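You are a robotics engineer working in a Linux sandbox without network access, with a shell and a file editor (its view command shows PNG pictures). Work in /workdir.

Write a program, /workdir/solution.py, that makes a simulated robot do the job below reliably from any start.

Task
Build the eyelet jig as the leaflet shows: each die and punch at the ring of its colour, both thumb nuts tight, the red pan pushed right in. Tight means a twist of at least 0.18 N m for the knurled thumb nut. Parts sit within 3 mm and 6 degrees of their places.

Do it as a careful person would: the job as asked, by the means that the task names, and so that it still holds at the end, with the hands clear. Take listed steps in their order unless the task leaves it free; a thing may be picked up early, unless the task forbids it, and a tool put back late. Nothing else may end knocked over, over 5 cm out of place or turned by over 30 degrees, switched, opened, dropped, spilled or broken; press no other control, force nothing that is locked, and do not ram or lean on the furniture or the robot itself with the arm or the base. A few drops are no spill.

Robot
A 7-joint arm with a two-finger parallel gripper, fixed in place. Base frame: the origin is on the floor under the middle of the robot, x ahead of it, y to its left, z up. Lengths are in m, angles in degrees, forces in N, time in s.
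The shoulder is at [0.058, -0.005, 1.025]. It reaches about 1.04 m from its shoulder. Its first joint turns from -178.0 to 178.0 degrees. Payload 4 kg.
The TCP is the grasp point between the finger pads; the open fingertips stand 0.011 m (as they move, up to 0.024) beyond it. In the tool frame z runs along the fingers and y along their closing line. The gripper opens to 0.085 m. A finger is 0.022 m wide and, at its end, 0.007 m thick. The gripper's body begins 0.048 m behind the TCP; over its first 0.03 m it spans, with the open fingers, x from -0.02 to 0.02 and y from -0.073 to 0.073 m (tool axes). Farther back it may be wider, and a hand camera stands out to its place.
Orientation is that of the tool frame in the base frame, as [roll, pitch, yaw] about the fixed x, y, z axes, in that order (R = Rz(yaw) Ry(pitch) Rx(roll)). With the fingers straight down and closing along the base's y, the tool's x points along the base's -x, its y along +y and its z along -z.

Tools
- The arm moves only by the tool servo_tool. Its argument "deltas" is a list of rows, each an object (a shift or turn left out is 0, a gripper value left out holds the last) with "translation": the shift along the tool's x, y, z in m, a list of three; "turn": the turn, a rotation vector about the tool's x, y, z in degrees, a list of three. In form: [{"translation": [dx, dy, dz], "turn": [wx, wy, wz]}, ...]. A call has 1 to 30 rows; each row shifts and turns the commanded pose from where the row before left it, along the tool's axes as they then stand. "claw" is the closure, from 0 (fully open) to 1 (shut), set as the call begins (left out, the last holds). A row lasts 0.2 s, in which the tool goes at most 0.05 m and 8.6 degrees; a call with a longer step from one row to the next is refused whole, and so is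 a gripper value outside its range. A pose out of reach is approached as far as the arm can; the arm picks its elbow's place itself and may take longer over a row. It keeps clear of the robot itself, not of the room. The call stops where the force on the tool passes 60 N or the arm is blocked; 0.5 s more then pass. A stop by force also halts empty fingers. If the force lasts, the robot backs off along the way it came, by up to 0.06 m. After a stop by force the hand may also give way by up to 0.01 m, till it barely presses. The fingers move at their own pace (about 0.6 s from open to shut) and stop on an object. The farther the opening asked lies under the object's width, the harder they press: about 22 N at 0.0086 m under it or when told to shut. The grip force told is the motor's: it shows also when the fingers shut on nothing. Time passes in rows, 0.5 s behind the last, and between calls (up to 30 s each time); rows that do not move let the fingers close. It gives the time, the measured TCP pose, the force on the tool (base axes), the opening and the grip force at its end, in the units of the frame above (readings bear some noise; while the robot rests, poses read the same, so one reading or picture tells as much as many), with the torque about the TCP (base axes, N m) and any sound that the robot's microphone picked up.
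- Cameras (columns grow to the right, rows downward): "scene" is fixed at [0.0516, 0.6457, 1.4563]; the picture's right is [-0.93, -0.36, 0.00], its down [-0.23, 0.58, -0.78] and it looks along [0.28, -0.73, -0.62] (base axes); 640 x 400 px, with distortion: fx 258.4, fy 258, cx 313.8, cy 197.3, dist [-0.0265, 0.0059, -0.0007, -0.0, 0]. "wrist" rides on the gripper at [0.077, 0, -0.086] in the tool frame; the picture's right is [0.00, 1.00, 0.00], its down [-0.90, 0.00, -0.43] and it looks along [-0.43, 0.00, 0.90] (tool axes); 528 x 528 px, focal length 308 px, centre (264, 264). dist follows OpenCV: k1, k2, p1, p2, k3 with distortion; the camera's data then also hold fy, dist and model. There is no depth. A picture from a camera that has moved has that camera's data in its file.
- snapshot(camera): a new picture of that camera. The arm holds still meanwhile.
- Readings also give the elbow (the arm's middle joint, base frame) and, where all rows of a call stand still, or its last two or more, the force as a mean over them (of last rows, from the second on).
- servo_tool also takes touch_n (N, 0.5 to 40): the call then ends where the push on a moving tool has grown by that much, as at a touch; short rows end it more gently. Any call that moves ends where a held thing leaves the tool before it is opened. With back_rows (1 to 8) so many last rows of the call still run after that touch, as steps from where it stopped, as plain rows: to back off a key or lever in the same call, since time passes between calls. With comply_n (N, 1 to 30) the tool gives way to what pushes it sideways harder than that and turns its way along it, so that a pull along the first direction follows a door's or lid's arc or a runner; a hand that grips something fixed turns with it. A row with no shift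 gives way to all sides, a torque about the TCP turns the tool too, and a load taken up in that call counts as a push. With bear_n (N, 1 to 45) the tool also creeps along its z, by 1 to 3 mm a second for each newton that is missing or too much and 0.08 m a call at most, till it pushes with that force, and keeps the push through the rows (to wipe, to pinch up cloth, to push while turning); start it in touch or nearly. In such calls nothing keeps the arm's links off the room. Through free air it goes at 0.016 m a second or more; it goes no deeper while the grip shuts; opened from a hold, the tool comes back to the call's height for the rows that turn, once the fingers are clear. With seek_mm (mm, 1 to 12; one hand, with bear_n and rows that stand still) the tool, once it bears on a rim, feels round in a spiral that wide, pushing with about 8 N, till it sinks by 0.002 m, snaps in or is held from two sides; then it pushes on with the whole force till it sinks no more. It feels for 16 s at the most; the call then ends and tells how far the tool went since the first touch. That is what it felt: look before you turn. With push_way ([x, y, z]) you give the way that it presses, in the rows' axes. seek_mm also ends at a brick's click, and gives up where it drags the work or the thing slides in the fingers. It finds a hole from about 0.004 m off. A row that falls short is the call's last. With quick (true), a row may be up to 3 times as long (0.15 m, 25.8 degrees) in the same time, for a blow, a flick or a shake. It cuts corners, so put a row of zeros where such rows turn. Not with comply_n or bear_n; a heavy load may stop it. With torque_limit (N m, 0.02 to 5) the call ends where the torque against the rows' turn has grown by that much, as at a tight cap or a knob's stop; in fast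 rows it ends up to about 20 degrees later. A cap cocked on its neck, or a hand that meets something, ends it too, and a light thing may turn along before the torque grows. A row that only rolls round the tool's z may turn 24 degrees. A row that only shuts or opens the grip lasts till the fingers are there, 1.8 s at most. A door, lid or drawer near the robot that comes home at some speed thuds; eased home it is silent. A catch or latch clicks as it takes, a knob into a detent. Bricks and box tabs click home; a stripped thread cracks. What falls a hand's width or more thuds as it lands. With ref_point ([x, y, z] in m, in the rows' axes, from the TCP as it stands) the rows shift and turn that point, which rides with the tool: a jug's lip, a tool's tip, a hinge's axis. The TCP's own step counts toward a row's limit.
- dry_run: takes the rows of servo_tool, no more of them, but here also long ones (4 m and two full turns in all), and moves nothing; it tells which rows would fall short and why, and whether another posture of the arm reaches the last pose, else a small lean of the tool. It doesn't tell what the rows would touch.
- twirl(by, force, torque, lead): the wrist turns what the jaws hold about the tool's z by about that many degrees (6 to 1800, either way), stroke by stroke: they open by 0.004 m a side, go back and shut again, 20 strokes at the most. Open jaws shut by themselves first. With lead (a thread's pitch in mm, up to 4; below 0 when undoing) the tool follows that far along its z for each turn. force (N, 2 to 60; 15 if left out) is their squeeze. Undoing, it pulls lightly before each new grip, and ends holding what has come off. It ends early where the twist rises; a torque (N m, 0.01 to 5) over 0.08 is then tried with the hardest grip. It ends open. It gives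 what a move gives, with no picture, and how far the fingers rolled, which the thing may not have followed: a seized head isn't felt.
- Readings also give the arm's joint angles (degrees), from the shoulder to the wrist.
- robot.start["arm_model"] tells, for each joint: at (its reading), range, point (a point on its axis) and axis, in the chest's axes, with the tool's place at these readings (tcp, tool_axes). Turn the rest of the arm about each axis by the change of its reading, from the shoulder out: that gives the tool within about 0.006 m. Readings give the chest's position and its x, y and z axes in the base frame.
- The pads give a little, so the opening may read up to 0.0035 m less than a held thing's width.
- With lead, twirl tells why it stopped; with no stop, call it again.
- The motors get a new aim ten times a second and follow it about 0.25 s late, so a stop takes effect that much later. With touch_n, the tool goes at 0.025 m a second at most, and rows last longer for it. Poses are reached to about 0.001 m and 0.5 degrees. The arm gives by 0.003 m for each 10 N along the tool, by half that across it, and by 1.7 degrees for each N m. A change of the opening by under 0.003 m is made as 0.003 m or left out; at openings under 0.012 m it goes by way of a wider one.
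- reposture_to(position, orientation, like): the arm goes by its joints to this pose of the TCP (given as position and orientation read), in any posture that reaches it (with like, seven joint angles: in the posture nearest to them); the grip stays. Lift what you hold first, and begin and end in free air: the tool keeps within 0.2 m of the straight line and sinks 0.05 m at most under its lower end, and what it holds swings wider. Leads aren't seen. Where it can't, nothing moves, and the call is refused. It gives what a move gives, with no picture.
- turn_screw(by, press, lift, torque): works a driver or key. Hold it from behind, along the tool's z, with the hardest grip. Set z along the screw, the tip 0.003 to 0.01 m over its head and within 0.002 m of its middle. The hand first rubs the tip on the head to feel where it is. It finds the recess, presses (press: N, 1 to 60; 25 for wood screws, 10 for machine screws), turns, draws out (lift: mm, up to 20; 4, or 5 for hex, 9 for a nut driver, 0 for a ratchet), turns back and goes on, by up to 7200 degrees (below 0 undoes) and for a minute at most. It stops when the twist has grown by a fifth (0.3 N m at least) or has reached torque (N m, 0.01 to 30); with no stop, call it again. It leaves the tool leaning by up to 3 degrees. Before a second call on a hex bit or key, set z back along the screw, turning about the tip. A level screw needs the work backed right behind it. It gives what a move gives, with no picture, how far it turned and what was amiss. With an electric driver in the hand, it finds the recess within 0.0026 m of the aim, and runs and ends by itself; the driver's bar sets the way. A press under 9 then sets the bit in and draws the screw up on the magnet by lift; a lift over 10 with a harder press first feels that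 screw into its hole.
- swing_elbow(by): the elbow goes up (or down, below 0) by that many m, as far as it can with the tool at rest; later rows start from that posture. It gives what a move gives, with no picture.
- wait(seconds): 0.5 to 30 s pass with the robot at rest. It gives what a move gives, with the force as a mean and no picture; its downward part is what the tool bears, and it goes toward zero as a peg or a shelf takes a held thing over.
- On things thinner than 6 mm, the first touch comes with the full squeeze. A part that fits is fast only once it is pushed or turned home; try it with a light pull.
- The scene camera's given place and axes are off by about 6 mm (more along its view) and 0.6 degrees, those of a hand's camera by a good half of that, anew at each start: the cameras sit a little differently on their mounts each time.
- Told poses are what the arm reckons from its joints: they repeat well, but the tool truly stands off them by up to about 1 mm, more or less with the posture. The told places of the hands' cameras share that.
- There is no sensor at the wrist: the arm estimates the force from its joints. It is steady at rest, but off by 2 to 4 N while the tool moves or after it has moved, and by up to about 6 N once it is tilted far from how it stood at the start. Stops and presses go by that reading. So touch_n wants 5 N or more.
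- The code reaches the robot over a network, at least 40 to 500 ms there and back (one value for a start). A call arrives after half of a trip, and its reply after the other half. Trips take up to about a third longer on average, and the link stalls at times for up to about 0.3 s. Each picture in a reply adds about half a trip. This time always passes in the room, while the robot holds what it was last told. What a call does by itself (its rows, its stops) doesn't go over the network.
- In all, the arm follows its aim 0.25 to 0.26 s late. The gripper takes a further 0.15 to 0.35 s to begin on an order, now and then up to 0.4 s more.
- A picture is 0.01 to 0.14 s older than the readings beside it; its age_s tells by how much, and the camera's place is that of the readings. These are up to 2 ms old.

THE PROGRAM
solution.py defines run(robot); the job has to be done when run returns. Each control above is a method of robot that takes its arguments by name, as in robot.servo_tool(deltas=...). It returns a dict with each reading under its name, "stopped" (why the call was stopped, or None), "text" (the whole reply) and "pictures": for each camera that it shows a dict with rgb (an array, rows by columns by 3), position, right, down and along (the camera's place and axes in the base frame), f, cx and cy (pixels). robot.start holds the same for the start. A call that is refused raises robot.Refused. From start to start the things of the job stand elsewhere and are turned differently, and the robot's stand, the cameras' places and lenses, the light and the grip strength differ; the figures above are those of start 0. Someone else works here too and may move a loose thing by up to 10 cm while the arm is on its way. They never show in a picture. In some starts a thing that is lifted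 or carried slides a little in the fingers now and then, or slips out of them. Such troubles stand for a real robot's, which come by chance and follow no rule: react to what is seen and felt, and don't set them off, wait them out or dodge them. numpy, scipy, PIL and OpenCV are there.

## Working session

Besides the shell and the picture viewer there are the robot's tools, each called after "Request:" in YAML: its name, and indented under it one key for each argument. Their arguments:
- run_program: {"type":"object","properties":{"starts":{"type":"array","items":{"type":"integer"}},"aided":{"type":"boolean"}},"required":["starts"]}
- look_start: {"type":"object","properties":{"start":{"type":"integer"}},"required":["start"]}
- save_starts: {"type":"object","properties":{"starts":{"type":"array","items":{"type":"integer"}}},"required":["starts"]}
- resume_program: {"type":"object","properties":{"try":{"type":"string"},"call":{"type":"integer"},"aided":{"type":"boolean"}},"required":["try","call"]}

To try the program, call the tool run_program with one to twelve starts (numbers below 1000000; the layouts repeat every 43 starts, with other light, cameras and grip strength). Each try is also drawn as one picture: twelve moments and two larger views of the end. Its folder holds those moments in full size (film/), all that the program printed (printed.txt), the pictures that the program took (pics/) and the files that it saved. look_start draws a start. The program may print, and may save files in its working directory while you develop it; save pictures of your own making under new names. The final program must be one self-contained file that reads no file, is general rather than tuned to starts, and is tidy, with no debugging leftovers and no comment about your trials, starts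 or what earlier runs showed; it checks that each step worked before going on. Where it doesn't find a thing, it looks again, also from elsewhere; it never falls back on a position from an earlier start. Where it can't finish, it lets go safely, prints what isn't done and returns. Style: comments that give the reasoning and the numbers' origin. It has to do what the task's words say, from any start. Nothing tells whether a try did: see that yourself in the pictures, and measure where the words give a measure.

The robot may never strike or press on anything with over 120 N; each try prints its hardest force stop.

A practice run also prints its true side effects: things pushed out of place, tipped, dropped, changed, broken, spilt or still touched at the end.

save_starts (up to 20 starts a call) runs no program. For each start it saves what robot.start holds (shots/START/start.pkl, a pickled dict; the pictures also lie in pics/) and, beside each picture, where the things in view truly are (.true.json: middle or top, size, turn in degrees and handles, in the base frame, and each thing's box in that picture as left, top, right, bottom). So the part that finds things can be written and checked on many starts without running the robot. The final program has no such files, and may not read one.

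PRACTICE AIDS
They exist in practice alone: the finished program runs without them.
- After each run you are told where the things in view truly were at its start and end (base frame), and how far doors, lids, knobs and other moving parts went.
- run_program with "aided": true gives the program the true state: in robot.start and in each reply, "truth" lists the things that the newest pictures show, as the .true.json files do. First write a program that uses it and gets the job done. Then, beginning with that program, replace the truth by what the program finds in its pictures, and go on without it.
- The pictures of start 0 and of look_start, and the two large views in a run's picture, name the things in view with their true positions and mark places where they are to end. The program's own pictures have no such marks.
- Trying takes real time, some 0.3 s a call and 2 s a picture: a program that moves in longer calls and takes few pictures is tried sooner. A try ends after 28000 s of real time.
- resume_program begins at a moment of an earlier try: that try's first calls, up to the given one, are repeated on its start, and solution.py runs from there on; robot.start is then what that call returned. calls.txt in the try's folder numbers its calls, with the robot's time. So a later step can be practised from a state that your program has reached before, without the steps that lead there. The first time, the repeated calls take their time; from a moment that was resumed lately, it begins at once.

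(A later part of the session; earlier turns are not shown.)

```bash
cd /workdir; cat src/d_find.py src/e_arm.py
```

```text
# ---------------------------------------------------------------------------
# Finding the parts
# ---------------------------------------------------------------------------

# The flags that a part's pixels carry. Steel is grey where it faces the ceiling and dark where
# it mirrors the bench.
PAINT = {"blue": BLUE, "red": RED, "wood": WOOD, "brass": BRASS, "black": DARK, "steel": GREY | DARK}

# How each kind can come to rest: its tilt, and the bearings worth trying. A die on its side stands
# on its head's rim, or leans on its shank's end too, at 68 degrees; a punch leans so at 85.
ROUND, HALF, FULL = [0], range(0, 180, 5), range(0, 360, 10)
RESTS = {"base": [(0, FULL)], "block": [(0, HALF[:18])], "pan": [(0, FULL)],
         "bridge": [(0, HALF), (90, HALF)], "punch": [(0, ROUND), (85, FULL)],
         "die": [(0, ROUND), (180, ROUND), (68, FULL[::2]), (90, FULL[::2])],
         "spacer": [(0, ROUND), (90, HALF[::3])],
         "nut": [(0, ROUND), (180, ROUND), (90, FULL[::2])]}
# Heights (mm) at which a part can stand on another: the block has deep and shallow holes.
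FLOORS = {"pan": (3, 14), "block": (5, 13, 24), "base": (APRON_TOP, BASE_TOP), "bridge": (16,)}


def at_rest(kind, colour, tilt):
    """The part tilted about its x, with its middle over the origin and its lowest point at z = 0."""
    thing = Thing(kind, np.zeros(3), rot(0, tilt), colour)
    return thing.at(-np.r_[thing.middle[:2], thing.skin[:, 2].min()])


@functools.cache
def stencil(kind, tilt, yaw, cell):
    """A filter that takes the mean over a resting part's plan, less the mean over a rim round it."""
    model = at_rest(kind, None, tilt)
    steps = spread(model.shape.radius + 4 * cell, cell)
    below = model.local(lattice(steps, steps, [-0.01]) @ rot(2, yaw))
    plan = model.shape.hides(below, model.local(100 * UP), 0).reshape(len(steps), -1)
    rim = ndimage.distance_transform_edt(~plan)
    rim = (rim > 1) & (rim <= 4)
    return np.float32(plan / plan.sum() - rim / rim.sum())


class Chart:
    """The pictures laid over each other on level planes above a square of the bench."""

    def __init__(self, views, centre, reach, without=(), cell=2 * MM, yaw=0.0):
        """The pixels that the things `without` fill are left out."""
        self.views, self.cell, self.centre, self.R = views, cell, centre, rot(2, yaw)
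        self.steps = spread(reach, cell)
        self.cells = lattice(self.steps, self.steps, [0]) @ self.R.T + centre
        self.cells = self.cells.reshape(len(self.steps), -1, 3)
        self.flags = [view.flags * ~view.cover(without, 2) for view in views]
        self.layers = {}

    def layer(self, height):
        """Each picture's flags on the plane at about this height."""
        height = round(height / (4 * MM)) * 4 * MM
        if height not in self.layers:
            self.layers[height] = np.array([sample(flags, view.project(self.cells + UP * height))
                                            for view, flags in zip(self.views, self.flags)])
        return self.layers[height]

    def index(self, points):
        return (((points - self.centre) @ self.R - self.steps[0]) / self.cell)[..., :2]

    def read(self, values, points):
        """What a map over these cells holds under each point."""
        index = np.moveaxis(self.index(points), -1, 0)
        return ndimage.map_coordinates(values, index, order=1, mode="nearest")

    def share(self, paint, height=0.0):
        """For each cell, the share of the pictures that show this paint there. It is near one
        only inside a thing of that paint: what lies higher or lower is smeared."""
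        flags = self.layer(height)
        return ((flags & paint > 0).sum(0) / ((flags > 0).sum(0) + 0.5)).astype(np.float32)

    def candidates(self, kind, colour, tilt, yaws, count):
        """The likeliest (score, pose) of a resting part: its paint in its plan and not round it."""
        model = at_rest(kind, colour, tilt)
        widest = max(model.shape.pieces, key=lambda piece: np.ptp(piece[:, :2], axis=0).prod())
        share = self.share(PAINT[colour], model.world(widest)[:, 2].mean())
        scores = [cv2.filter2D(share, -1, stencil(kind, tilt, yaw, self.cell),
                               borderType=cv2.BORDER_REPLICATE) for yaw in yaws]
        best, which = np.max(scores, axis=0), np.argmax(scores, axis=0)
        found = []
        for _ in range(count):
            cell = np.unravel_index(best.argmax(), best.shape)
            if best[cell] < 0.2:
                break
            turn = rot(2, yaws[which[cell]])
            found.append((best[cell], model.at(self.cells[cell] + turn @ model.p, turn @ model.R)))
            best[np.linalg.norm(self.cells - self.cells[cell], axis=2) < 12 * MM] = 0
        return found


def showing(thing, views, count=8):
    """The nearest views that have the thing in the picture."""
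    views = [view for view in views if view.shows(thing.middle)]
    return sorted(views, key=lambda view: norm(view.eye - thing.middle))[:count]


def fit(thing, views, others=(), reach=4 * MM, turns=(0,), freedom=freedom_of()):
    """Searches round a pose for the thing's edges. Returns how well they agree, and the pose."""
    others = [other for other in others if other is not thing]
    shifts = lattice(spread(reach, MM), spread(reach, MM), [0])
    trials = [moved(thing, np.r_[0, 0, 0, 0, 0, math.radians(turn)]) for turn in turns]
    scores = np.array([agreement(trial, views, others, shifts) for trial in trials])
    turn, shift = np.unravel_index(scores.argmax(), scores.shape)
    thing = refine(trials[turn].at(trials[turn].p + shifts[shift]), views, others, freedom)
    return agreement(thing, views, others)[0], thing


def fit_held(part, view, others, width):
    """The same for a part between the pads, where it can slide and turn about their line.

    One picture hardly shows a shift along the line of sight, so a part that is not where it was
    gripped is sought where its weight would take it. A slide has to explain the picture
    clearly better than staying put does, and a turn clearly better than either.
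    """
    y, z = view.tool_R.T[1:]
    down, across = np.cross(y, np.cross(y, UP)), np.cross(y, UP)
    slides = lattice(np.arange(-2, 21), spread(3, 1)) * MM
    shifts, pivot = slides @ np.array([down, across]), view.tool_p + z * (fingertip(width) - 6 * MM)
    shifting = np.vstack([np.c_[down * 0.6, across * 0.6, y * 0.5] * MM, np.zeros((3, 3))])

    def search(pitches, freedom):
        turns = [turned(y * math.radians(pitch)) for pitch in pitches]
        trials = [part.at(pivot + turn @ (part.p - pivot), turn @ part.R) for turn in turns]
        scores = np.array([agreement(trial, [view], others, shifts, 50) for trial in trials])
        turn, shift = np.unravel_index((scores - 15 * np.abs(slides[:, 1])).argmax(), scores.shape)
        return refine(trials[turn].at(trials[turn].p + shifts[shift]), [view], others, freedom)

    poses = [refine(part, [view], others, shifting), search([0], shifting),
             search(spread(40, 4), np.c_[shifting, np.r_[0, 0, 0, y * math.radians(2)]])]
    steady, slid, swung = (agreement(pose, [view], others, doubt=50)[0] for pose in poses)
    found = poses[2 if swung > max(steady, slid) + 0.065 else int(slid > steady + 0.05)]
    return agreement(found, [view], others)[0], found


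def paint_share(thing, views, others, paint):
    """The share of the thing's visible points that carry these flags."""
    inner = np.vstack([0.7 * piece + 0.3 * piece.mean(0) for piece in thing.shape.pieces])
    inner, flags = thing.world(inner), [np.zeros(0, np.uint16)]
    for view in views:
        shown = view.unhidden(inner, thing, others)
        flags.append(sample(view.flags, view.project(inner)[None])[0, shown])
    flags = np.concatenate(flags)
    return np.count_nonzero(flags & paint) / (np.count_nonzero(flags) + 1)


def recognised(score, part, views, others):
    """Edges that agree well are proof enough; else the part's colour has to be there too."""
    return score > 0.62 or score > 0.45 and paint_share(part, views, others, PAINT[part.colour]) > 0.3


def overlap(a, b):
    """How deep the middle of either thing, or the skin of the first, lies in the other."""
    if norm(a.middle - b.middle) > a.shape.radius + b.shape.radius:
        return 0.0
    return -min(b.distance(np.vstack([a.skin, a.middle])).min(), a.distance(b.middle[None])[0])


def fits_among(part, others, bench_z):
    """Whether the part can be there. The block's shape is solid, so its holes are allowed for."""
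    sunk = {"die": 13 * MM, "punch": 21 * MM}.get(part.kind, 0) if part.tilt < 10 else 0
    return part.skin[:, 2].min() > bench_z - 3 * MM and all(
        overlap(part, other) < 3 * MM + sunk * (other.kind == "block") for other in others)


def propose(chart, wanted, known, count):
    """(agreement, part) for each pose on the chart's floor at which a wanted part may be."""
    proposals = []
    for kind, colour in sorted(set(wanted)):
        for tilt, yaws in RESTS[kind]:
            upright, large = yaws is ROUND, kind in LARGE
            for _, part in chart.candidates(kind, colour, tilt, yaws,
                                            count if upright else 2 + count // 5):
                views = showing(part, chart.views)
                score, part = fit(
                    part, views, known, (7 if large else 4) * MM, ROUND if upright else spread(6, 2),
                    freedom_of(z=0 if large else 3, tip=8 if 0 < tilt < 180 else 0))
                if score > 0.45 and paint_share(part, views, known, PAINT[colour]) > 0.4:
                    # One picture alone is easily fooled by something else that is round.
                    proposals.append((score * (0.7 if len(views) < 3 else 1), part))
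    return proposals


def stands_on(part, stand):
    return stand.distance(np.r_[part.middle[:2], stand.p[2]][None])[0] < MM


def grounded(part, views, others, bench_z):
    """The part set on the floor under it: pictures give its height to 2 mm only."""
    views = showing(part, views)
    if part.kind in ("pan", "bridge"):
        # A long part may lie with one end on something.
        leaning = refine(part, views, others, freedom_of(z=3, tip=5), (4.0, 3.0, 2.0, 1.5))
        if agreement(leaning, views, others)[0] > agreement(part, views, others)[0] + 0.08:
            return leaning
    floors = [floor * MM for stand in others if stands_on(part, stand)
              for floor in FLOORS.get(stand.kind, ())]
    error = min((part.skin[:, 2].min() - bench_z - floor for floor in floors or [0]), key=abs)
    if abs(error) > 2.5 * MM:
        return part
    return refine(part.at(part.p - UP * error), views, others, reaches=(2.0, 1.5))


def find_parts(views, centre, reach, wanted, known):
    """The wanted (kind, colour)s within reach of a point of the bench, as far as they show.

    Large parts come first, since they hide or carry small ones. True poses agree to 0.6 and more,
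    a part taken for its like or the wrong way up to a fifth less, so the best claim wins.
    """
    wanted, found = list(wanted), []
    chart = Chart(views, centre, reach, [thing for thing in known if thing.kind == "leaflet"])
    for large in (True, False):
        kinds = [(kind, colour) for kind, colour in wanted if (kind in LARGE) == large]
        proposals = propose(chart, kinds, known + found, 20)
        for stand in known + found:
            for floor in FLOORS.get(stand.kind, ()) if showing(stand, views) else ():
                if floor > 6:
                    top = Chart(showing(stand, views), stand.p + UP * floor * MM, stand.shape.radius)
                    proposals += propose(top, kinds, known + found, 4)
        for _, part in sorted(proposals, key=lambda proposal: -proposal[0]):
            if (part.kind, part.colour) in wanted and fits_among(part, known + found, centre[2]):
                wanted.remove((part.kind, part.colour))
                found.append(grounded(part, views, known + found, centre[2]))
    return found


def spot_base(view):
    """The base in one picture, or None. Its known size tells how far below it the bench is."""
    seeds = []
    for depth in np.arange(0.25, 0.65, 0.02):
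        centre = view.eye - view.axes[:, 2] * depth / view.axes[2, 2]
        seeds += Chart([view], centre, depth, cell=5 * MM).candidates("base", "blue", 0, FULL, 1)
    seeds = [seed for _, seed in sorted(seeds, key=lambda seed: -seed[0])[:5]]
    fits = [fit(seed, [view], (), 8 * MM, spread(6, 2), freedom_of(10, 10, 10)) for seed in seeds]
    score, base = max(fits, key=lambda found: found[0], default=(0, None))
    return base if score > 0.55 else None


def slab(kind, p, R, box):
    return Thing(kind, p, R, shape=Shape(boxes=[np.array(box) / MM], mesh=12))


def paper_feet(chart, way):
    """The cells at which most pictures step up to light grey, going toward the bearing `way`."""
    steps, seen = 0, 0.5
    for view, flags in zip(chart.views, chart.flags):
        front, rear = (view.project(chart.cells + level(way) * side * 4 * MM) for side in (-1, 1))
        both = (sample(flags, front) > 0) & (sample(flags, rear) > 0)
        rise = (sample(view.log, rear) - sample(view.log, front))[..., 1]
        steps, seen = steps + (both & (rise > 0.15) & (sample(flags, rear) & GREY > 0)), seen + both
    return steps / seen > 0.55


def find_leaflets(views, base, azimuth):
    """The wall and the leaflets that lean before it, and the bearing toward them.

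    They stand in a row behind the base. The longest straight foot gives the row's direction.
    """
    chart = Chart(views, base.p, 0.3, [base], cell=3 * MM)
    feet = chart.cells[paper_feet(chart, azimuth)] - base.p
    ways, bins = azimuth + spread(60, 0.25), np.arange(0.02, 0.3, MM)
    votes = np.array([np.histogram(feet @ level(way), bins)[0] for way in ways], float)
    votes = ndimage.gaussian_filter(votes, 3)
    way, at = np.unravel_index(votes.argmax(), votes.shape)
    back = ways[way]
    if votes[way, at] < 10:
        return [], azimuth
    chart = Chart(views, base.p + level(back) * bins[at], 0.6, [base], 3 * MM, back)
    band = (chart.steps > -0.045) & (chart.steps < 0.06)
    feet = ndimage.binary_opening(paper_feet(chart, back)[band], np.ones((1, 10)))
    # Parts in front of a foot break it, but by less than the gap between two leaflets.
    runs = ndimage.binary_closing(feet.any(0), np.ones(11))
    runs = ndimage.label(ndimage.binary_opening(runs, np.ones(30)))[0]
    # A leaflet is 0.42 by 0.32 m and leans back by 30 degrees, its top close to the wall.
    found = [slab("wall", chart.centre, chart.R, (0.175, 0.3, -0.8, 0.8, 0, 0.6))]
    for (run,) in ndimage.find_objects(runs):
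        foot = np.median(chart.steps[band][feet[:, run].argmax(0)][feet[:, run].any(0)])
        right, left = chart.steps[run][[0, -1]] + (-4 * MM, 4 * MM)
        unseen = max(0.42 - (left - right), 0)
        right, left = right - unseen * (right < 0), left + unseen * (left > 0)
        found.append(slab("leaflet", chart.centre + level(back) * foot, chart.R @ rot(1, 30),
                          (0, 0.06, right, left, 0, 0.33)))
    return found, back


class Ground:
    """What else is on the bench, as distance maps: `room` from strange things, which are taken to
    be 30 mm high, and `inland` from all that isn't green bench."""

    HEIGHT = 30 * MM

    def __init__(self, views, centre, back, known):
        self.chart = chart = Chart(views, centre, 0.5, known, yaw=back)
        unseen = chart.share(SEEN) == 0
        under = np.zeros(unseen.shape, bool)
        for thing in known:
            if thing.kind in SHAPES:
                near = np.linalg.norm(chart.cells - thing.middle, axis=2) < thing.shape.radius + 0.03
                under[near] |= thing.distance(chart.cells[near] + UP * 5 * MM) < 0.02
        green = (chart.share(GREEN) > 0.3) | (unseen & under)
        # The next bench is plain grey, and the floor in front of the bench is no obstacle.
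        flat = green | ndimage.binary_opening(chart.share(GREY) > 0.6, np.ones((20, 20)))
        flat[:np.argmax(green.sum(1) > 50) + 3] = True
        # Leaflets are known as they are; a part that rolls up to one must stay within reach.
        for leaflet in (thing for thing in known if thing.kind == "leaflet"):
            flat |= leaflet.distance(chart.cells.reshape(-1, 3)).reshape(flat.shape) < 12 * MM
        # Specks and the crack between the benches are under 12 mm wide.
        strange = ndimage.binary_opening(~flat, np.ones((6, 6)))
        self.room, self.skin = self._distance(strange), chart.cells[strange] + UP * self.HEIGHT
        self.inland = self._distance(ndimage.binary_opening(~green, np.ones((4, 4))))

    def _distance(self, mask):
        edt = ndimage.distance_transform_edt
        return (edt(~mask) - edt(mask)) * self.chart.cell

    def from_edges(self, points):
        return self.chart.read(self.inland, points)

    def distance(self, points):
        above = points[:, 2] - self.chart.centre[2] - self.HEIGHT
        return np.maximum(self.chart.read(self.room, points), above)


# ---------------------------------------------------------------------------
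# The arm
# ---------------------------------------------------------------------------

class Setback(Exception):
    """A step went otherwise than planned; the bench has to be looked at afresh."""


class Arm:
    """Moves in the base frame. `aim_p`, `aim_R` is the commanded pose, `p`, `R` the measured."""

    def __init__(self, robot):
        self.robot = robot
        start, model = robot.start, robot.start["arm_model"]
        points = np.array(model["point"] + [model["tcp"]]) @ np.array(start["chest axes"])
        self.shoulder = points[1] + start["chest position"]
        self.upper, self.fore = norm(points[3] - points[1]), norm(points[5] - points[3])
        self.hand = norm(points[7] - points[5])
        self.limits = np.array(model["range"], float)
        self.mount = np.zeros(6)
        self.mishaps = []  # the poses at which something went wrong
        self.read(start)
        self.aim_p, self.aim_R = self.p, self.R

    def read(self, reply):
        self.reply = reply
        self.p = np.array(reply["position"], float)
        self.R = Rotation.from_euler("xyz", reply["orientation"], degrees=True).as_matrix()
        self.width = reply["grip_width"]
        return reply

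    def azimuth(self, p):
        return bearing(p - self.shoulder)

    def joints(self, p, R):
        """Joint angles with the elbow straight up, or None; the small link offsets are left out."""
        wrist = p - R[:, 2] * self.hand - self.shoulder
        span, a, b = norm(wrist), self.upper, self.fore
        if not abs(a - b) < span < a + b:
            return None
        q1 = bearing(wrist)
        q2 = math.degrees(math.acos(wrist[2] / span)
                          - math.acos((a * a + span * span - b * b) / (2 * a * span)))
        q4 = 180 - math.degrees(math.acos((a * a + b * b - span * span) / (2 * a * b)))
        m = (rot(2, q1) @ rot(1, q2 + q4)).T @ R @ rot(2, 180)
        q5, q7 = -bearing(m[:, 2]), -math.degrees(math.atan2(m[2, 1], -m[2, 0]))
        return np.array([q1, q2, 0.0, q4, q5, math.degrees(math.acos(np.clip(m[2, 2], -1, 1))), q7])

    def strain(self, p, R):
        """0 for an easy pose, growing toward the joints' ends; inf where it can't be used.

        A straight elbow (joint 4) and a straight wrist (joint 6) are singular, and joint 7 needs
        room for the elbow's wandering.
        """
        q = self.joints(p, R)
        if q is None:
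            return np.inf
        room = np.array([q[3] - 13, self.limits[3, 1] - 4 - q[3], 130 - abs(q[4]), q[5] - 10,
                         self.limits[5, 1] - 5 - q[5], self.limits[6, 1] - 12 - abs(q[6])])
        return np.inf if room.min() < 0 else float((np.maximum(1 - room / 20, 0) ** 2).sum())

    def shyness(self, p, R):
        """A cost for poses like those that went wrong, so that another way is tried."""
        return 4 * sum(norm(p - there) < 0.09 and norm(R - turn) < 0.5 for there, turn in self.mishaps)

    def follow(self, poses, **options):
        """Servos through the poses, a row each. Returns why it stopped, or None."""
        for first in range(0, len(poses), 30):
            rows, p, R = [], self.aim_p, self.aim_R
            for next_p, next_R in poses[first:first + 30]:
                rows.append({"translation": (R.T @ (next_p - p)).tolist(),
                             "turn": np.degrees(turn_of(R.T @ next_R)).tolist()})
                p, R = next_p, next_R
            reply = self.read(self.robot.servo_tool(deltas=rows, **options))
            stop = reply["stopped"] or ("out of reach" if "out of reach" in reply["text"] else None)
            self.aim_p, self.aim_R = (self.p, self.R) if stop else (p, R)
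            if stop:
                return stop.split(";")[0]
        return None

    def line(self, p, R=None, step=0.03, **options):
        """A straight move of at most `step` a row. Returns why it stopped, or None."""
        R = self.aim_R if R is None else R
        shift, turn = p - self.aim_p, turn_of(R @ self.aim_R.T)
        count = max(1, math.ceil(norm(shift) / step), math.ceil(math.degrees(norm(turn)) / 6))
        return self.follow([(self.aim_p + shift * i / count, turned(turn * i / count) @ self.aim_R)
                            for i in range(1, count + 1)], **options)

    def trim(self):
        """Takes out what the joints' friction leaves between the aim and the measured pose."""
        for _ in range(3):
            shift, turn = self.aim_p - self.p, turn_of(self.R.T @ self.aim_R)
            if norm(shift[:2]) < 0.4 * MM and abs(shift[2]) < 0.7 * MM and norm(turn) < 0.006:
                return
            if norm(shift) > 10 * MM or norm(turn) > 0.08:
                raise Setback("the arm does not reach its aim")
            self.read(self.robot.servo_tool(deltas=[{
                "translation": (self.R.T @ shift * 0.8).tolist(),
                "turn": (np.degrees(turn) * 0.8).tolist()}]))

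    def can_follow(self, poses):
        """Whether the joints stay in their ranges, make no jump, and keep the wrist bent."""
        angles = [self.joints(*pose) for pose in poses]
        if any(q is None for q in angles):
            return False
        inside = (angles > self.limits[:, 0]) & (angles < self.limits[:, 1])
        bends = np.array(angles)[:, 5]
        return (inside.all() and np.abs(np.diff(angles, axis=0)).max() < 40
                and bends.min() > min(bends[0] - 5, bends[-1] - 5, 15))

    def astray(self):
        """Whether the wrist has flipped to the mirror image of the posture that plans are made for."""
        q = self.joints(self.p, self.R)
        return q is not None and np.abs(q - self.reply["joint angles"])[4:].max() > 100

    def repose(self, p, R, like=None):
        """Goes by the joints to the pose, with the elbow up unless a posture is given."""
        self.read(self.robot.reposture_to(
            position=p.tolist(), like=like or self.joints(p, R).tolist(),
            orientation=Rotation.from_matrix(R).as_euler("xyz", degrees=True).tolist()))
        self.aim_p, self.aim_R = p, R

    def raise_elbow(self):
        """The elbow wanders sideways in long turns; the plans are made for it straight up."""
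        for _ in range(2):
            sideways = level(self.azimuth(self.p - self.R[:, 2] * self.hand) + 90)
            if abs((self.reply["elbow"] - self.shoulder) @ sideways) > 0.07:
                self.read(self.robot.swing_elbow(by=0.3))

    def seek(self, way):
        """Feels for a hole. The robot's aim is left unknown, so it is set on the hand again."""
        self.read(self.robot.servo_tool(deltas=[{}] * 3, bear_n=8, seek_mm=3,
                                        push_way=(way @ self.R).tolist()))
        self.repose(self.p, self.R, list(self.reply["joint angles"]))

    def twirl(self, by, torque, lead):
        """Turns what the fingers stand round. Returns how far, and whether it took this twist."""
        reply = self.read(self.robot.twirl(by=by, torque=torque, lead=lead))
        self.aim_p, self.aim_R = self.p, self.R
        if reply["stopped"] and "twist" not in reply["stopped"]:
            raise Setback(reply["stopped"])
        return reply["fingers rolled"], bool(reply["stopped"])

    def grip(self, width):
        claw = float(np.clip(1 - width / OPEN, 0, 1))
        self.read(self.robot.servo_tool(deltas=[{}], claw=claw))
        return self.width

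    def look(self):
        picture = self.robot.snapshot(camera="wrist")["pictures"]["wrist"]
        return View(picture, self.p, self.R, self.width, self.mount)

    def gaze(self, target, swing, distance, lean=0.0, shift=(0.0, 0.0)):
        """A pose `distance` from the target that has it in view. The camera is `swing` degrees
        round from the far side; the hand leans toward the robot at least by `lean`."""
        azimuth = self.azimuth(target)
        for lean in np.arange(lean, 56, 5):
            R = rot(2, azimuth) @ rot(1, -lean) @ tool_frame(swing)
            p = target + R @ (shift[0], shift[1], -distance)
            if self.strain(p, R) < 0.6:
                return p, R
        return None
```

```bash
cd /workdir; cat src/f_plan.py
```

```text
# ---------------------------------------------------------------------------
# Planning
# ---------------------------------------------------------------------------

# Where a part is held: the axis along which the fingers close, the width there, the ends of the
# line on which the pads may bear (mm), and a cost for all but the best place.
GRIPS = {
    "die": [(0, 21.6, (0, 0, 11), (0, 0, 20.7), 0), (2, 20.7, (0, -6, 10.3), (0, 6, 10.3), 6)],
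    "punch": [(0, 19.6, (0, 0, 52.5), (0, 0, 62.5), 0), (0, 10.8, (0, 0, 20), (0, 0, 38), 6),
              (0, 10.8, (0, 0, 2), (0, 0, 20), 9), (2, 63.5, (0, -5, 31.7), (0, 5, 31.7), 6)],
    "spacer": [(0, 18.4, (0, 0, 8), (0, 0, 29.8), 0), (2, 29.8, (0, -9, 15), (0, 9, 15), 4)],
    "nut": [(0, 25.4, (0, 0, 5), (0, 0, 14), 0), (2, 14, (0, -8, 7), (0, 8, 7), 4)],
    "bridge": [(1, 28, (0, 0, 0), (0, 0, 16), 0), (2, 16, (0, -14, 8), (0, 14, 8), 0)],
    "pan": [(0, 11.4, (0, -49, 0), (0, -49, 14), 0), (0, 58, (0, 0, 0), (0, 0, 14.5), 3)],
    "base": [(1, 75, (x, 0, 22), (x, 0, BASE_TOP), abs(x) / 15) for x in (0, -30, 30)],
}
# Beyond these tilts the camera or the wrist would be on the bench; only a punch is held higher.
TILTS = (0, 10, 20, 30, 40, 50, 60, -10, -20, -30, -38)
PLAY = 10 * MM  # how much wider than a part the fingers come and go
HOVER = 55 * MM  # how far back the hand stops for a last look
LIFT = 30 * MM  # clears the block's deepest hole and the pan's rim
CLEAR = 1.5 * MM  # the least gap to anything; poses are known to about 1 mm
AMPLE = 12 * MM  # the gap that is kept to the sides on the way, and that makes a grasp free of cost
HEADROOM = 15 * MM  # the gap that is kept below; the arm cuts corners by up to half of it


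class Room:
    """The things and the fixtures that the hand and its load have to keep clear of."""

    def __init__(self, things, fixtures, bench_z):
        self.fixtures, self.bench_z = fixtures, bench_z
        self.skins = [thing.skin for thing in things]
        self.middles = np.array([thing.middle for thing in things]).reshape(-1, 3)
        self.reach = np.array([thing.shape.radius for thing in things]) + AMPLE

    def gaps(self, body):
        """The body's distance from the bench, and from each obstacle that may be near."""
        skin = body.skin
        gaps = [skin[:, 2].min() - self.bench_z]
        # Fixtures are known less well than parts.
        gaps += [fixture.distance(skin).min() - 2 * MM for fixture in self.fixtures]
        near = np.flatnonzero(body.distance(self.middles) < self.reach)
        return np.array(gaps + [body.distance(self.skins[i]).min() for i in near])

    def crowding(self, bodies):
        """0 if all the bodies have ample room, more the tighter it is, inf if one clashes."""
        worst = 0.0
        for body in bodies:
            gaps = self.gaps(body)
            if gaps.min() < CLEAR:
                return np.inf
            worst = max(worst, 4 * ((1 - gaps[1:] / AMPLE).clip(0) ** 2).sum())
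        return worst


class Grasp:
    """A tool pose (p, R) on a part; `held` is the part in the tool's frame."""

    def __init__(self, part, p, R, width, cost):
        self.p, self.R, self.width, self.cost = p, R, width, cost
        self.held = part.at((part.p - p) @ R, R.T @ part.R)

    def pose_for(self, goal):
        return pose_for(self.held, goal)


def carried(held, p, R):
    return held.at(p + R @ held.p, R @ held.R)


def pose_for(held, goal):
    """The tool pose that brings the held part to the goal."""
    R = goal.R @ held.R.T
    return goal.p - R @ held.p, R


def grasps(part, arm, bench_z, tilts=TILTS, step=15):
    """All reachable ways to take the part with a level closing line, cheapest first."""
    spins = [part]
    if part.kind not in LARGE:
        # A round part is given the spin that puts its x on the closing line.
        axis = part.R[:, 2]
        ways = range(0, 180, step) if abs(axis[2]) > 0.99 else [bearing(axis) + 90]
        sides = [np.cross(axis, level(way)) / norm(np.cross(axis, level(way))) for way in ways]
        spins = [part.at(part.p, np.c_[np.cross(side, axis), side, axis]) for side in sides]
    found = []
    for spun, (axis, width, *ends, extra) in itertools.product(spins, GRIPS[part.kind]):
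        if abs(spun.R[2, axis]) > 0.35:
            continue
        line, tip = spun.world(np.linspace(*ends, 21) * MM), fingertip(width * MM)
        for side, tilt in itertools.product((-90, 90), tilts):
            R = tool_frame(bearing(spun.R[:, axis]) + side, tilt)
            strain = arm.strain(line[10] - R[:, 2] * tip, R)
            if strain == np.inf:
                continue
            # The line's middle lies `inset` behind the fingertips and `aside` of the pads' middle.
            for inset, aside in itertools.product((14, 10, 7, 5, 3, 2), (0, -4, 4, -7, 7, -9, 9)):
                p = line[10] - R @ (aside * MM, 0, tip - inset * MM)
                x, _, z = ((line - p) @ R).T
                bearing_on = (np.abs(x) < PAD_HALF - CLEAR) & (z < tip - CLEAR)
                contact = bearing_on.mean() * norm(line[0] - line[-1]) / MM
                lowest = p[2] + R[2, 2] * tip - abs(R[2, 0]) * PAD_HALF
                if contact >= 4 and lowest > bench_z + CLEAR:
                    cost = (abs(tilt) / 8 + 2 * strain + max(9 - contact, 0) + abs(aside) / 3
                            + max(5 - inset, 0) / 2 + extra)
                    found.append(Grasp(spun, p, R, width * MM, cost))
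    return sorted(found, key=lambda grasp: grasp.cost)


class Goal:
    """A pose for a part, and the part's shifts from it on its way there."""

    def __init__(self, part, way, cost=0.0):
        self.part, self.way, self.cost = part, way, cost


def from_above(height):
    return [UP * height * share for share in (0, 0.3, 0.6, 1)]


def placing_cost(grasp, goal, arm, room):
    """What it costs to lower the part to the goal, open the fingers and draw them out."""
    p, R = grasp.pose_for(goal.part)
    strain = max(arm.strain(p + shift, R) for shift in (goal.way[0], goal.way[-1]))
    # The nearer the hand is to level, the less its camera sees of the place.
    lean = math.degrees(math.acos(np.clip(-R[2, 2], -1, 1)))
    if strain == np.inf or lean > 66:
        return np.inf
    opened = (hand(p + UP * rise, R, grasp.width + PLAY) for rise in (0, 0.015, 0.04))
    shut = (hand(p + shift, R, grasp.width) for shift in goal.way)
    return (2 * strain + (max(lean - 30, 0) / 15) ** 2 + arm.shyness(p, R)
            + room.crowding(itertools.chain(shut, opened)))


def taking_cost(grasp, arm, room, lift):
    """What it costs to come along the tool's axis with open fingers, shut them and lift."""
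    p, R = grasp.p, grasp.R
    if np.inf in (arm.strain(p + UP * lift, R), arm.strain(p - R[:, 2] * HOVER, R)):
        return np.inf
    if hand(p, R, grasp.width + PLAY).shape.distance(grasp.held.skin).min() < CLEAR:
        return np.inf
    opened = (hand(p - R[:, 2] * HOVER * share, R, grasp.width + PLAY) for share in (0, 0.2, 0.5, 1))
    shut = (hand(p + UP * lift * share, R, grasp.width) for share in (0, 0.5, 1))
    return arm.shyness(p, R) + room.crowding(itertools.chain(opened, shut))


def plan_transfer(part, goals, arm, room, floor, step=15):
    """The cheapest (grasp, goal) that takes the part to one of the goals, or None.
    The fingertips stay above the height `floor`."""
    best, least, plan, known = np.inf, 0.0, None, {}
    for grasp in grasps(part, arm, floor, step=step):
        # No grasp is likely to make the placing much cheaper than it has been so far.
        if grasp.cost + least + 0.3 >= best:
            break
        # Grasps of a round part from different sides come to the same at the goal.
        held = tuple(np.round(np.r_[grasp.held.p / MM, grasp.held.R.ravel() * 20]))
        if known.get(held) == []:
            continue
        taking = grasp.cost + taking_cost(grasp, arm, room, LIFT)
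        if taking + least >= best:
            continue
        if held not in known:
            known[held], poses = [], [grasp.pose_for(goal.part) for goal in goals]
            # Goals on the bench come by the hundred, best first; a few good ones are enough.
            for goal, pose in zip(goals, poses):
                if len(known[held]) < 24 and taking + goal.cost < best + 2:
                    cost = goal.cost + placing_cost(grasp, goal, arm, room)
                    known[held] += [(cost, arm.joints(*pose)[6], goal)] if cost < np.inf else []
        roll = arm.joints(grasp.p, grasp.R)[6]
        for cost, roll_there, goal in known[held]:
            total = taking + cost + abs(roll_there - roll) / 150
            if total < best:
                best, least, plan = total, min(cost, 3.0), (grasp, goal)
    # A part in a nook may be open to a narrow range of headings only.
    return plan if plan or known or step == 5 else plan_transfer(part, goals, arm, room, floor, 5)


class Relief:
    """The heights of all that stands in a room, each thing widened by the gap kept on the way."""

    CELL, SIZE = 4 * MM, 350

    def __init__(self, room, centre):
        self.corner = centre[:2] - self.CELL * self.SIZE / 2
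        points = np.vstack(room.skins + [fixture.skin for fixture in room.fixtures])
        heights = np.full((self.SIZE, self.SIZE), room.bench_z, np.float32)
        np.maximum.at(heights, self.cells(points), points[:, 2])
        across = 2 * round(AMPLE / self.CELL) + 1
        self.heights = cv2.dilate(heights, cv2.getStructuringElement(cv2.MORPH_ELLIPSE, (across,) * 2))

    def cells(self, points):
        index = ((points[..., :2] - self.corner) / self.CELL).astype(int).clip(0, self.SIZE - 1)
        return index[..., 0], index[..., 1]

    def lowest(self, track, bodies):
        """For each point of a track, the tool's least height with its body's points there."""
        return (self.heights[self.cells(track[:, None] + bodies)] - bodies[..., 2]).max(1)


def turnings(R0, R1):
    """Both ways round from one tool frame to another: the degrees, and the frame at a share."""
    def split(frame):
        axis = np.cross(-UP, frame[:, 2])
        lean = axis / max(norm(axis), 1e-9) * math.acos(np.clip(-frame[2, 2], -1, 1))
        return lean, bearing((turned(-lean) @ frame)[:, 0])

    def frame(swing, share):
        return turned(lean0 + (lean1 - lean0) * share) @ tool_frame(heading0 + swing * share)

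    (lean0, heading0), (lean1, heading1) = split(R0), split(R1)
    short = wrap(heading1 - heading0)
    return [(abs(swing) + math.degrees(norm(lean1 - lean0)), functools.partial(frame, swing))
            for swing in (short, short - math.copysign(360, short))]


def pace(points, turn, step):
    """How many rows it takes to each of the points, at `step` and 7 degrees a row at most."""
    rows = np.maximum(np.linalg.norm(np.diff(points, axis=0), axis=1) / step,
                      turn / 7 / (len(points) - 1))
    return np.r_[0, np.cumsum(rows)]


def paced(points, turn, frame, step):
    """A pose for each row along the points, with two slower rows at each end."""
    rows = pace(points, turn, step)
    if rows[-1] < 0.01:
        return []
    count = math.ceil(rows[-1]) + 2
    speeds = np.minimum(np.minimum(np.arange(count) + 1, count - np.arange(count)), 3)
    at = np.interp(np.cumsum(speeds) / speeds.sum() * rows[-1], rows, np.linspace(0, 1, len(rows)))
    shares = np.linspace(0, 1, len(points))
    return [(np.array([np.interp(share, shares, axis) for axis in points.T]), frame(share))
            for share in at]


def plan_route(arm, room, end, width, held=None, inland=None):
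    """Poses from the arm's aim to the end pose: up, across and down; or None.

    The empty hand keeps above the punches' height if it can reach so, in case one was moved.
    A part is carried slowly, low and round things rather than over them, so that it stays on
    the bench should it slip out. `inland` tells how far points are from the bench's edges.
    """
    (p0, R0), (p1, R1) = (arm.aim_p, arm.aim_R), end
    relief = Relief(room, (p0 + p1) / 2)
    body = np.vstack([hand(*end, width).shape.skin] + ([held.skin] if held else []))
    step, floors = (0.018, [0]) if held else (0.035, [0.085, 0.04, 0])
    # A long part can slide further down in the pads than a short one before it is out of them.
    headroom = HEADROOM + (np.ptp(carried(held, *end).skin[:, 2]) / 5 if held else 0)
    bends = lattice(*[spread(0.24, 0.08 if held else 0.24)] * 2, [0])
    for turn, frame in turnings(R0, R1):
        shares = np.linspace(0, 1, max(round(norm(p1 - p0) / 0.01) + 20, round(turn / 4)))
        bodies = body @ np.array([frame(share).T for share in shares])
        under = bodies[..., 2].min(1)
        # The path rises by 20 mm from one point to the next at most, and a point early.
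        ramp = 0.02 * (np.abs(np.subtract.outer(*[np.arange(len(shares))] * 2)) - 1).clip(0)
        options = []
        for bend in bends:
            track = p0 + np.outer(shares, p1 - p0) + np.outer(2 * shares * (1 - shares), bend)
            lowest = relief.lowest(track, bodies) + headroom
            for floor in floors:
                z = np.maximum(lowest + floor / 4, room.bench_z + headroom + floor - under)
                z = (z - ramp).max(1)
                path = np.c_[track[:, :2], z if held else np.maximum(z, track[:, 2])]
                whole = np.vstack([p0, path, p1])
                risk = 1 - 5 * floor
                if held:
                    fall = (whole[:, 2] + np.r_[under[0], under, under[-1]] - room.bench_z) / 0.02
                    risk = 1 + fall[1:] * (1 + (0.1 - inland(whole[1:])).clip(0) / 0.04)
                options.append((np.sum(risk * np.diff(pace(whole, turn, step))), path))
        for _, path in sorted(options, key=lambda option: option[0]):
            poses = (paced(np.array([p0, path[0]]), 0, lambda _: R0, step)
                     + paced(path, turn, frame, step)
                     + paced(np.array([path[-1], p1]), 0, lambda _: R1, step))
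            if not poses or arm.can_follow(poses):
                return poses
    return None


def plan_of(shape):
    """Points that stand for the shape's plan, 8 mm apart."""
    return np.unique(np.round(shape / (8 * MM)) * (8 * MM, 8 * MM, 0), axis=0)


def rim_of(x0, x1, y0, y1, *_):
    """Points round a box's plan (mm)."""
    corners = np.array([(x0, y0, 0), (x1, y0, 0), (x1, y1, 0), (x0, y1, 0)]) * MM
    return np.vstack([np.linspace(a, b, 2 + int(norm(b - a) / (8 * MM)))
                      for a, b in zip(corners, np.roll(corners, 1, axis=0))])


def distance_map(chart, points):
    """For each of the chart's cells, how far it is from the nearest of the points, seen from above."""
    index = np.round(chart.index(points)).astype(int).clip(0, len(chart.steps) - 1)
    empty = np.ones(chart.cells.shape[:2], bool)
    empty[index[:, 0], index[:, 1]] = False
    return ndimage.distance_transform_edt(empty) * chart.cell


def resting_goals(part, tilts, drop, ground, taken, arm):
    """Goals on free bench within easy reach, the roomiest and nearest first."""
    chart = ground.chart
    free = np.minimum(ground.inland, distance_map(chart, taken))
    spots = chart.cells[::6, ::6][free[::6, ::6] > 0.02]
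    radius = np.linalg.norm((spots - arm.shoulder)[:, :2], axis=1)
    costs = (np.linalg.norm(spots - part.p, axis=1) / 0.15 + (radius - 0.62).clip(0) / 0.02
             + (0.42 - radius).clip(0) / 0.02)
    models = [at_rest(part.kind, part.colour, tilt) for tilt in tilts]
    models = [model.at(rot(2, yaw) @ model.p, rot(2, yaw) @ model.R)
              for model in models for yaw in range(0, 360, 15)]
    room = np.array([chart.read(free, spots[:, None] + plan_of(model.skin)).min(1)
                     for model in models]).T
    costs = np.where(room > 8 * MM, costs[:, None] + (0.05 - room).clip(0) / 0.01, np.inf)
    goals = []
    while len(goals) < 200 and costs.size and costs.min() < np.inf:
        spot = costs.min(1).argmin()
        goals += [Goal(model.at(model.p + spots[spot] + UP * drop), from_above(HEADROOM), cost)
                  for model, cost in zip(models, costs[spot]) if cost < np.inf]
        costs[np.linalg.norm(spots - spots[spot], axis=1) < 0.03] = np.inf
    return sorted(goals, key=lambda goal: goal.cost)


# The base's plan, and the lane in which the pan and the fingers start before its slot.
FOOTPRINT = np.vstack([rim_of(*BASE_BODY), rim_of(*APRON)])
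LANE = lattice(spread(30, 10), np.arange(-134, -60, 8), [0]) * MM
PAN_RUN = 68 * MM  # from the pan's home till its tray is 5 mm clear of the slot


def pan_goal(base):
    """The slot is 2.5 mm higher than the pan, so the pan runs in 1.2 mm above its floor."""
    pan = Thing("pan", base.world(np.array(PAN_HOME) * MM + UP * 1.2 * MM), base.R, "red")
    out = -base.R[:, 1] * PAN_RUN
    return Goal(pan, [0 * out, out / 2, out, out + UP * HEADROOM])


def sliding(base, site):
    """The base's poses on its way to the site, at most 8 mm and 3 degrees apart."""
    turn = wrap(site.yaw - base.yaw)
    count = max(1, math.ceil(norm(site.p - base.p) / (8 * MM)), math.ceil(abs(turn) / 3))
    return [base.at(base.p + (site.p - base.p) * i / count, rot(2, base.yaw + turn * i / count))
            for i in range(count + 1)]


def plan_slide(base, site, arm, room, aboard):
    """The grasp with which the base can be slid to the site, or None. The room `aboard` holds
    the parts that go with the base."""
    stops = sliding(base, site)
    stops = stops[::4] + stops[-1:]
    for grasp in grasps(base, arm, room.bench_z, [0]):
        poses = [grasp.pose_for(stop) for stop in stops]
        hovers = [(p + UP * HOVER, R) for p, R in (poses[0], poses[-1])]
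        if all(arm.strain(*pose) < np.inf for pose in poses + hovers):
            rolls = [arm.joints(*pose)[6] for pose in poses]
            if (np.abs(np.diff(rolls)).max() < 90
                    and aboard.crowding(hand(*poses[0], width) for width in (OPEN, grasp.width)) < np.inf
                    and room.crowding(hand(*pose, OPEN) for pose in poses + hovers) < np.inf):
                return grasp
    return None


def in_the_way(part, points):
    """Whether a part on the bench is within 6 mm of any of these points, seen from above."""
    near = points[np.linalg.norm((points - part.middle)[:, :2], axis=1) < part.shape.radius + 6 * MM]
    return len(near) > 0 and KDTree(near[:, :2]).query(part.skin[:, :2])[0].min() < 6 * MM


def plan_site(base, with_pan, fixed, shunned, loose, ground, arm, room, aboard):
    """Where to build: the base's pose, the points it sweeps on its way there, and the pan's lane.

    The studs must be in reach of the upright hand, and the pan needs its lane. The base stays
    if it can, else it goes the shortest way that disturbs the fewest loose parts. It has to draw
    back from the `shunned` ones among the fixed things. `room` holds the fixed things only.
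    """
    chart, solid = ground.chart, ground.room
    for thing in fixed:
        solid = np.minimum(solid, distance_map(chart, thing.skin))
    for wall in room.fixtures[:-1]:
        gaps = wall.distance(chart.cells[::2, ::2].reshape(-1, 3) + UP * 5 * MM)
        solid = np.minimum(solid, cv2.resize(gaps.reshape(chart.cells[::2, ::2].shape[:2]),
                                             solid.shape))
    lane = LANE if with_pan else LANE[:0]
    clutter = [distance_map(chart, part.skin) for part in loose]
    nooks = [distance_map(chart, part.skin) for part in shunned]
    shifts = lattice(spread(0.14, 0.01), spread(0.1, 0.02), [0]) @ chart.R.T
    options = []
    for turn in spread(180, 10)[1:]:
        R = rot(2, base.yaw + turn)
        points = (base.p + shifts)[:, None] + np.vstack([FOOTPRINT, lane]) @ R.T
        studs = (base.p + shifts - arm.shoulder)[:, None] + np.outer((-1, 1), R[:, 0]) * STUD_X * MM
        radius = np.linalg.norm(studs[..., :2], axis=2).max(1)
        gap = np.minimum(chart.read(solid, points).min(1),
                         chart.read(ground.inland, points[:, :len(FOOTPRINT)]).min(1))
        stays = (turn == 0) & ~shifts.any(1)
        # The arm is straight at 0.72 m. A new site has more to spare, as sliding is not exact.
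        good = np.where(stays, (gap > 0) & (radius < 0.695), (gap > 8 * MM) & (radius < 0.685))
        cost = (np.linalg.norm(shifts, axis=1) / 0.03 + abs(turn) / 30 + 20
                + (radius - 0.65).clip(0) / 0.015 + (0.025 - gap).clip(0) / 0.008) * ~stays
        for near in nooks:
            # The hand's body stands out by 75 mm.
            apart = chart.read(near, points[:, :len(FOOTPRINT)]).min(1)
            good &= apart > chart.read(near, base.world(FOOTPRINT)).min() + 0.03
            cost += (0.075 - apart).clip(0) / 0.01
        options += [(cost[i], base.at(base.p + shifts[i], R)) for i in np.flatnonzero(good)]
    best, plan = np.inf, None
    start_gap = min(chart.read(solid, base.world(FOOTPRINT)).min() - MM, 4 * MM)
    for cost, site in sorted(options, key=lambda option: option[0]):
        if cost >= best:
            break
        swept = np.vstack([stop.world(FOOTPRINT) for stop in sliding(base, site)])
        if chart.read(solid, swept).min() < start_gap:
            continue
        swept = swept if cost else swept[:0]
        needed = np.vstack([swept, site.world(lane)])
        total = cost + 1.5 * sum(chart.read(near, needed).min(initial=9) < 6 * MM for near in clutter)
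        if total >= best or (cost and not plan_slide(base, site, arm, room, aboard)):
            continue
        if with_pan:
            goal, there = pan_goal(site), Room(fixed + [site], room.fixtures, room.bench_z)
            total += min((grasp.cost + placing_cost(grasp, goal, arm, there) for grasp in grasps(
                goal.part, arm, room.bench_z + APRON_TOP * MM, [0])[:4]), default=np.inf) / 2
        if total < best:
            best, plan = total, (site, swept, site.world(lane))
    return plan
```

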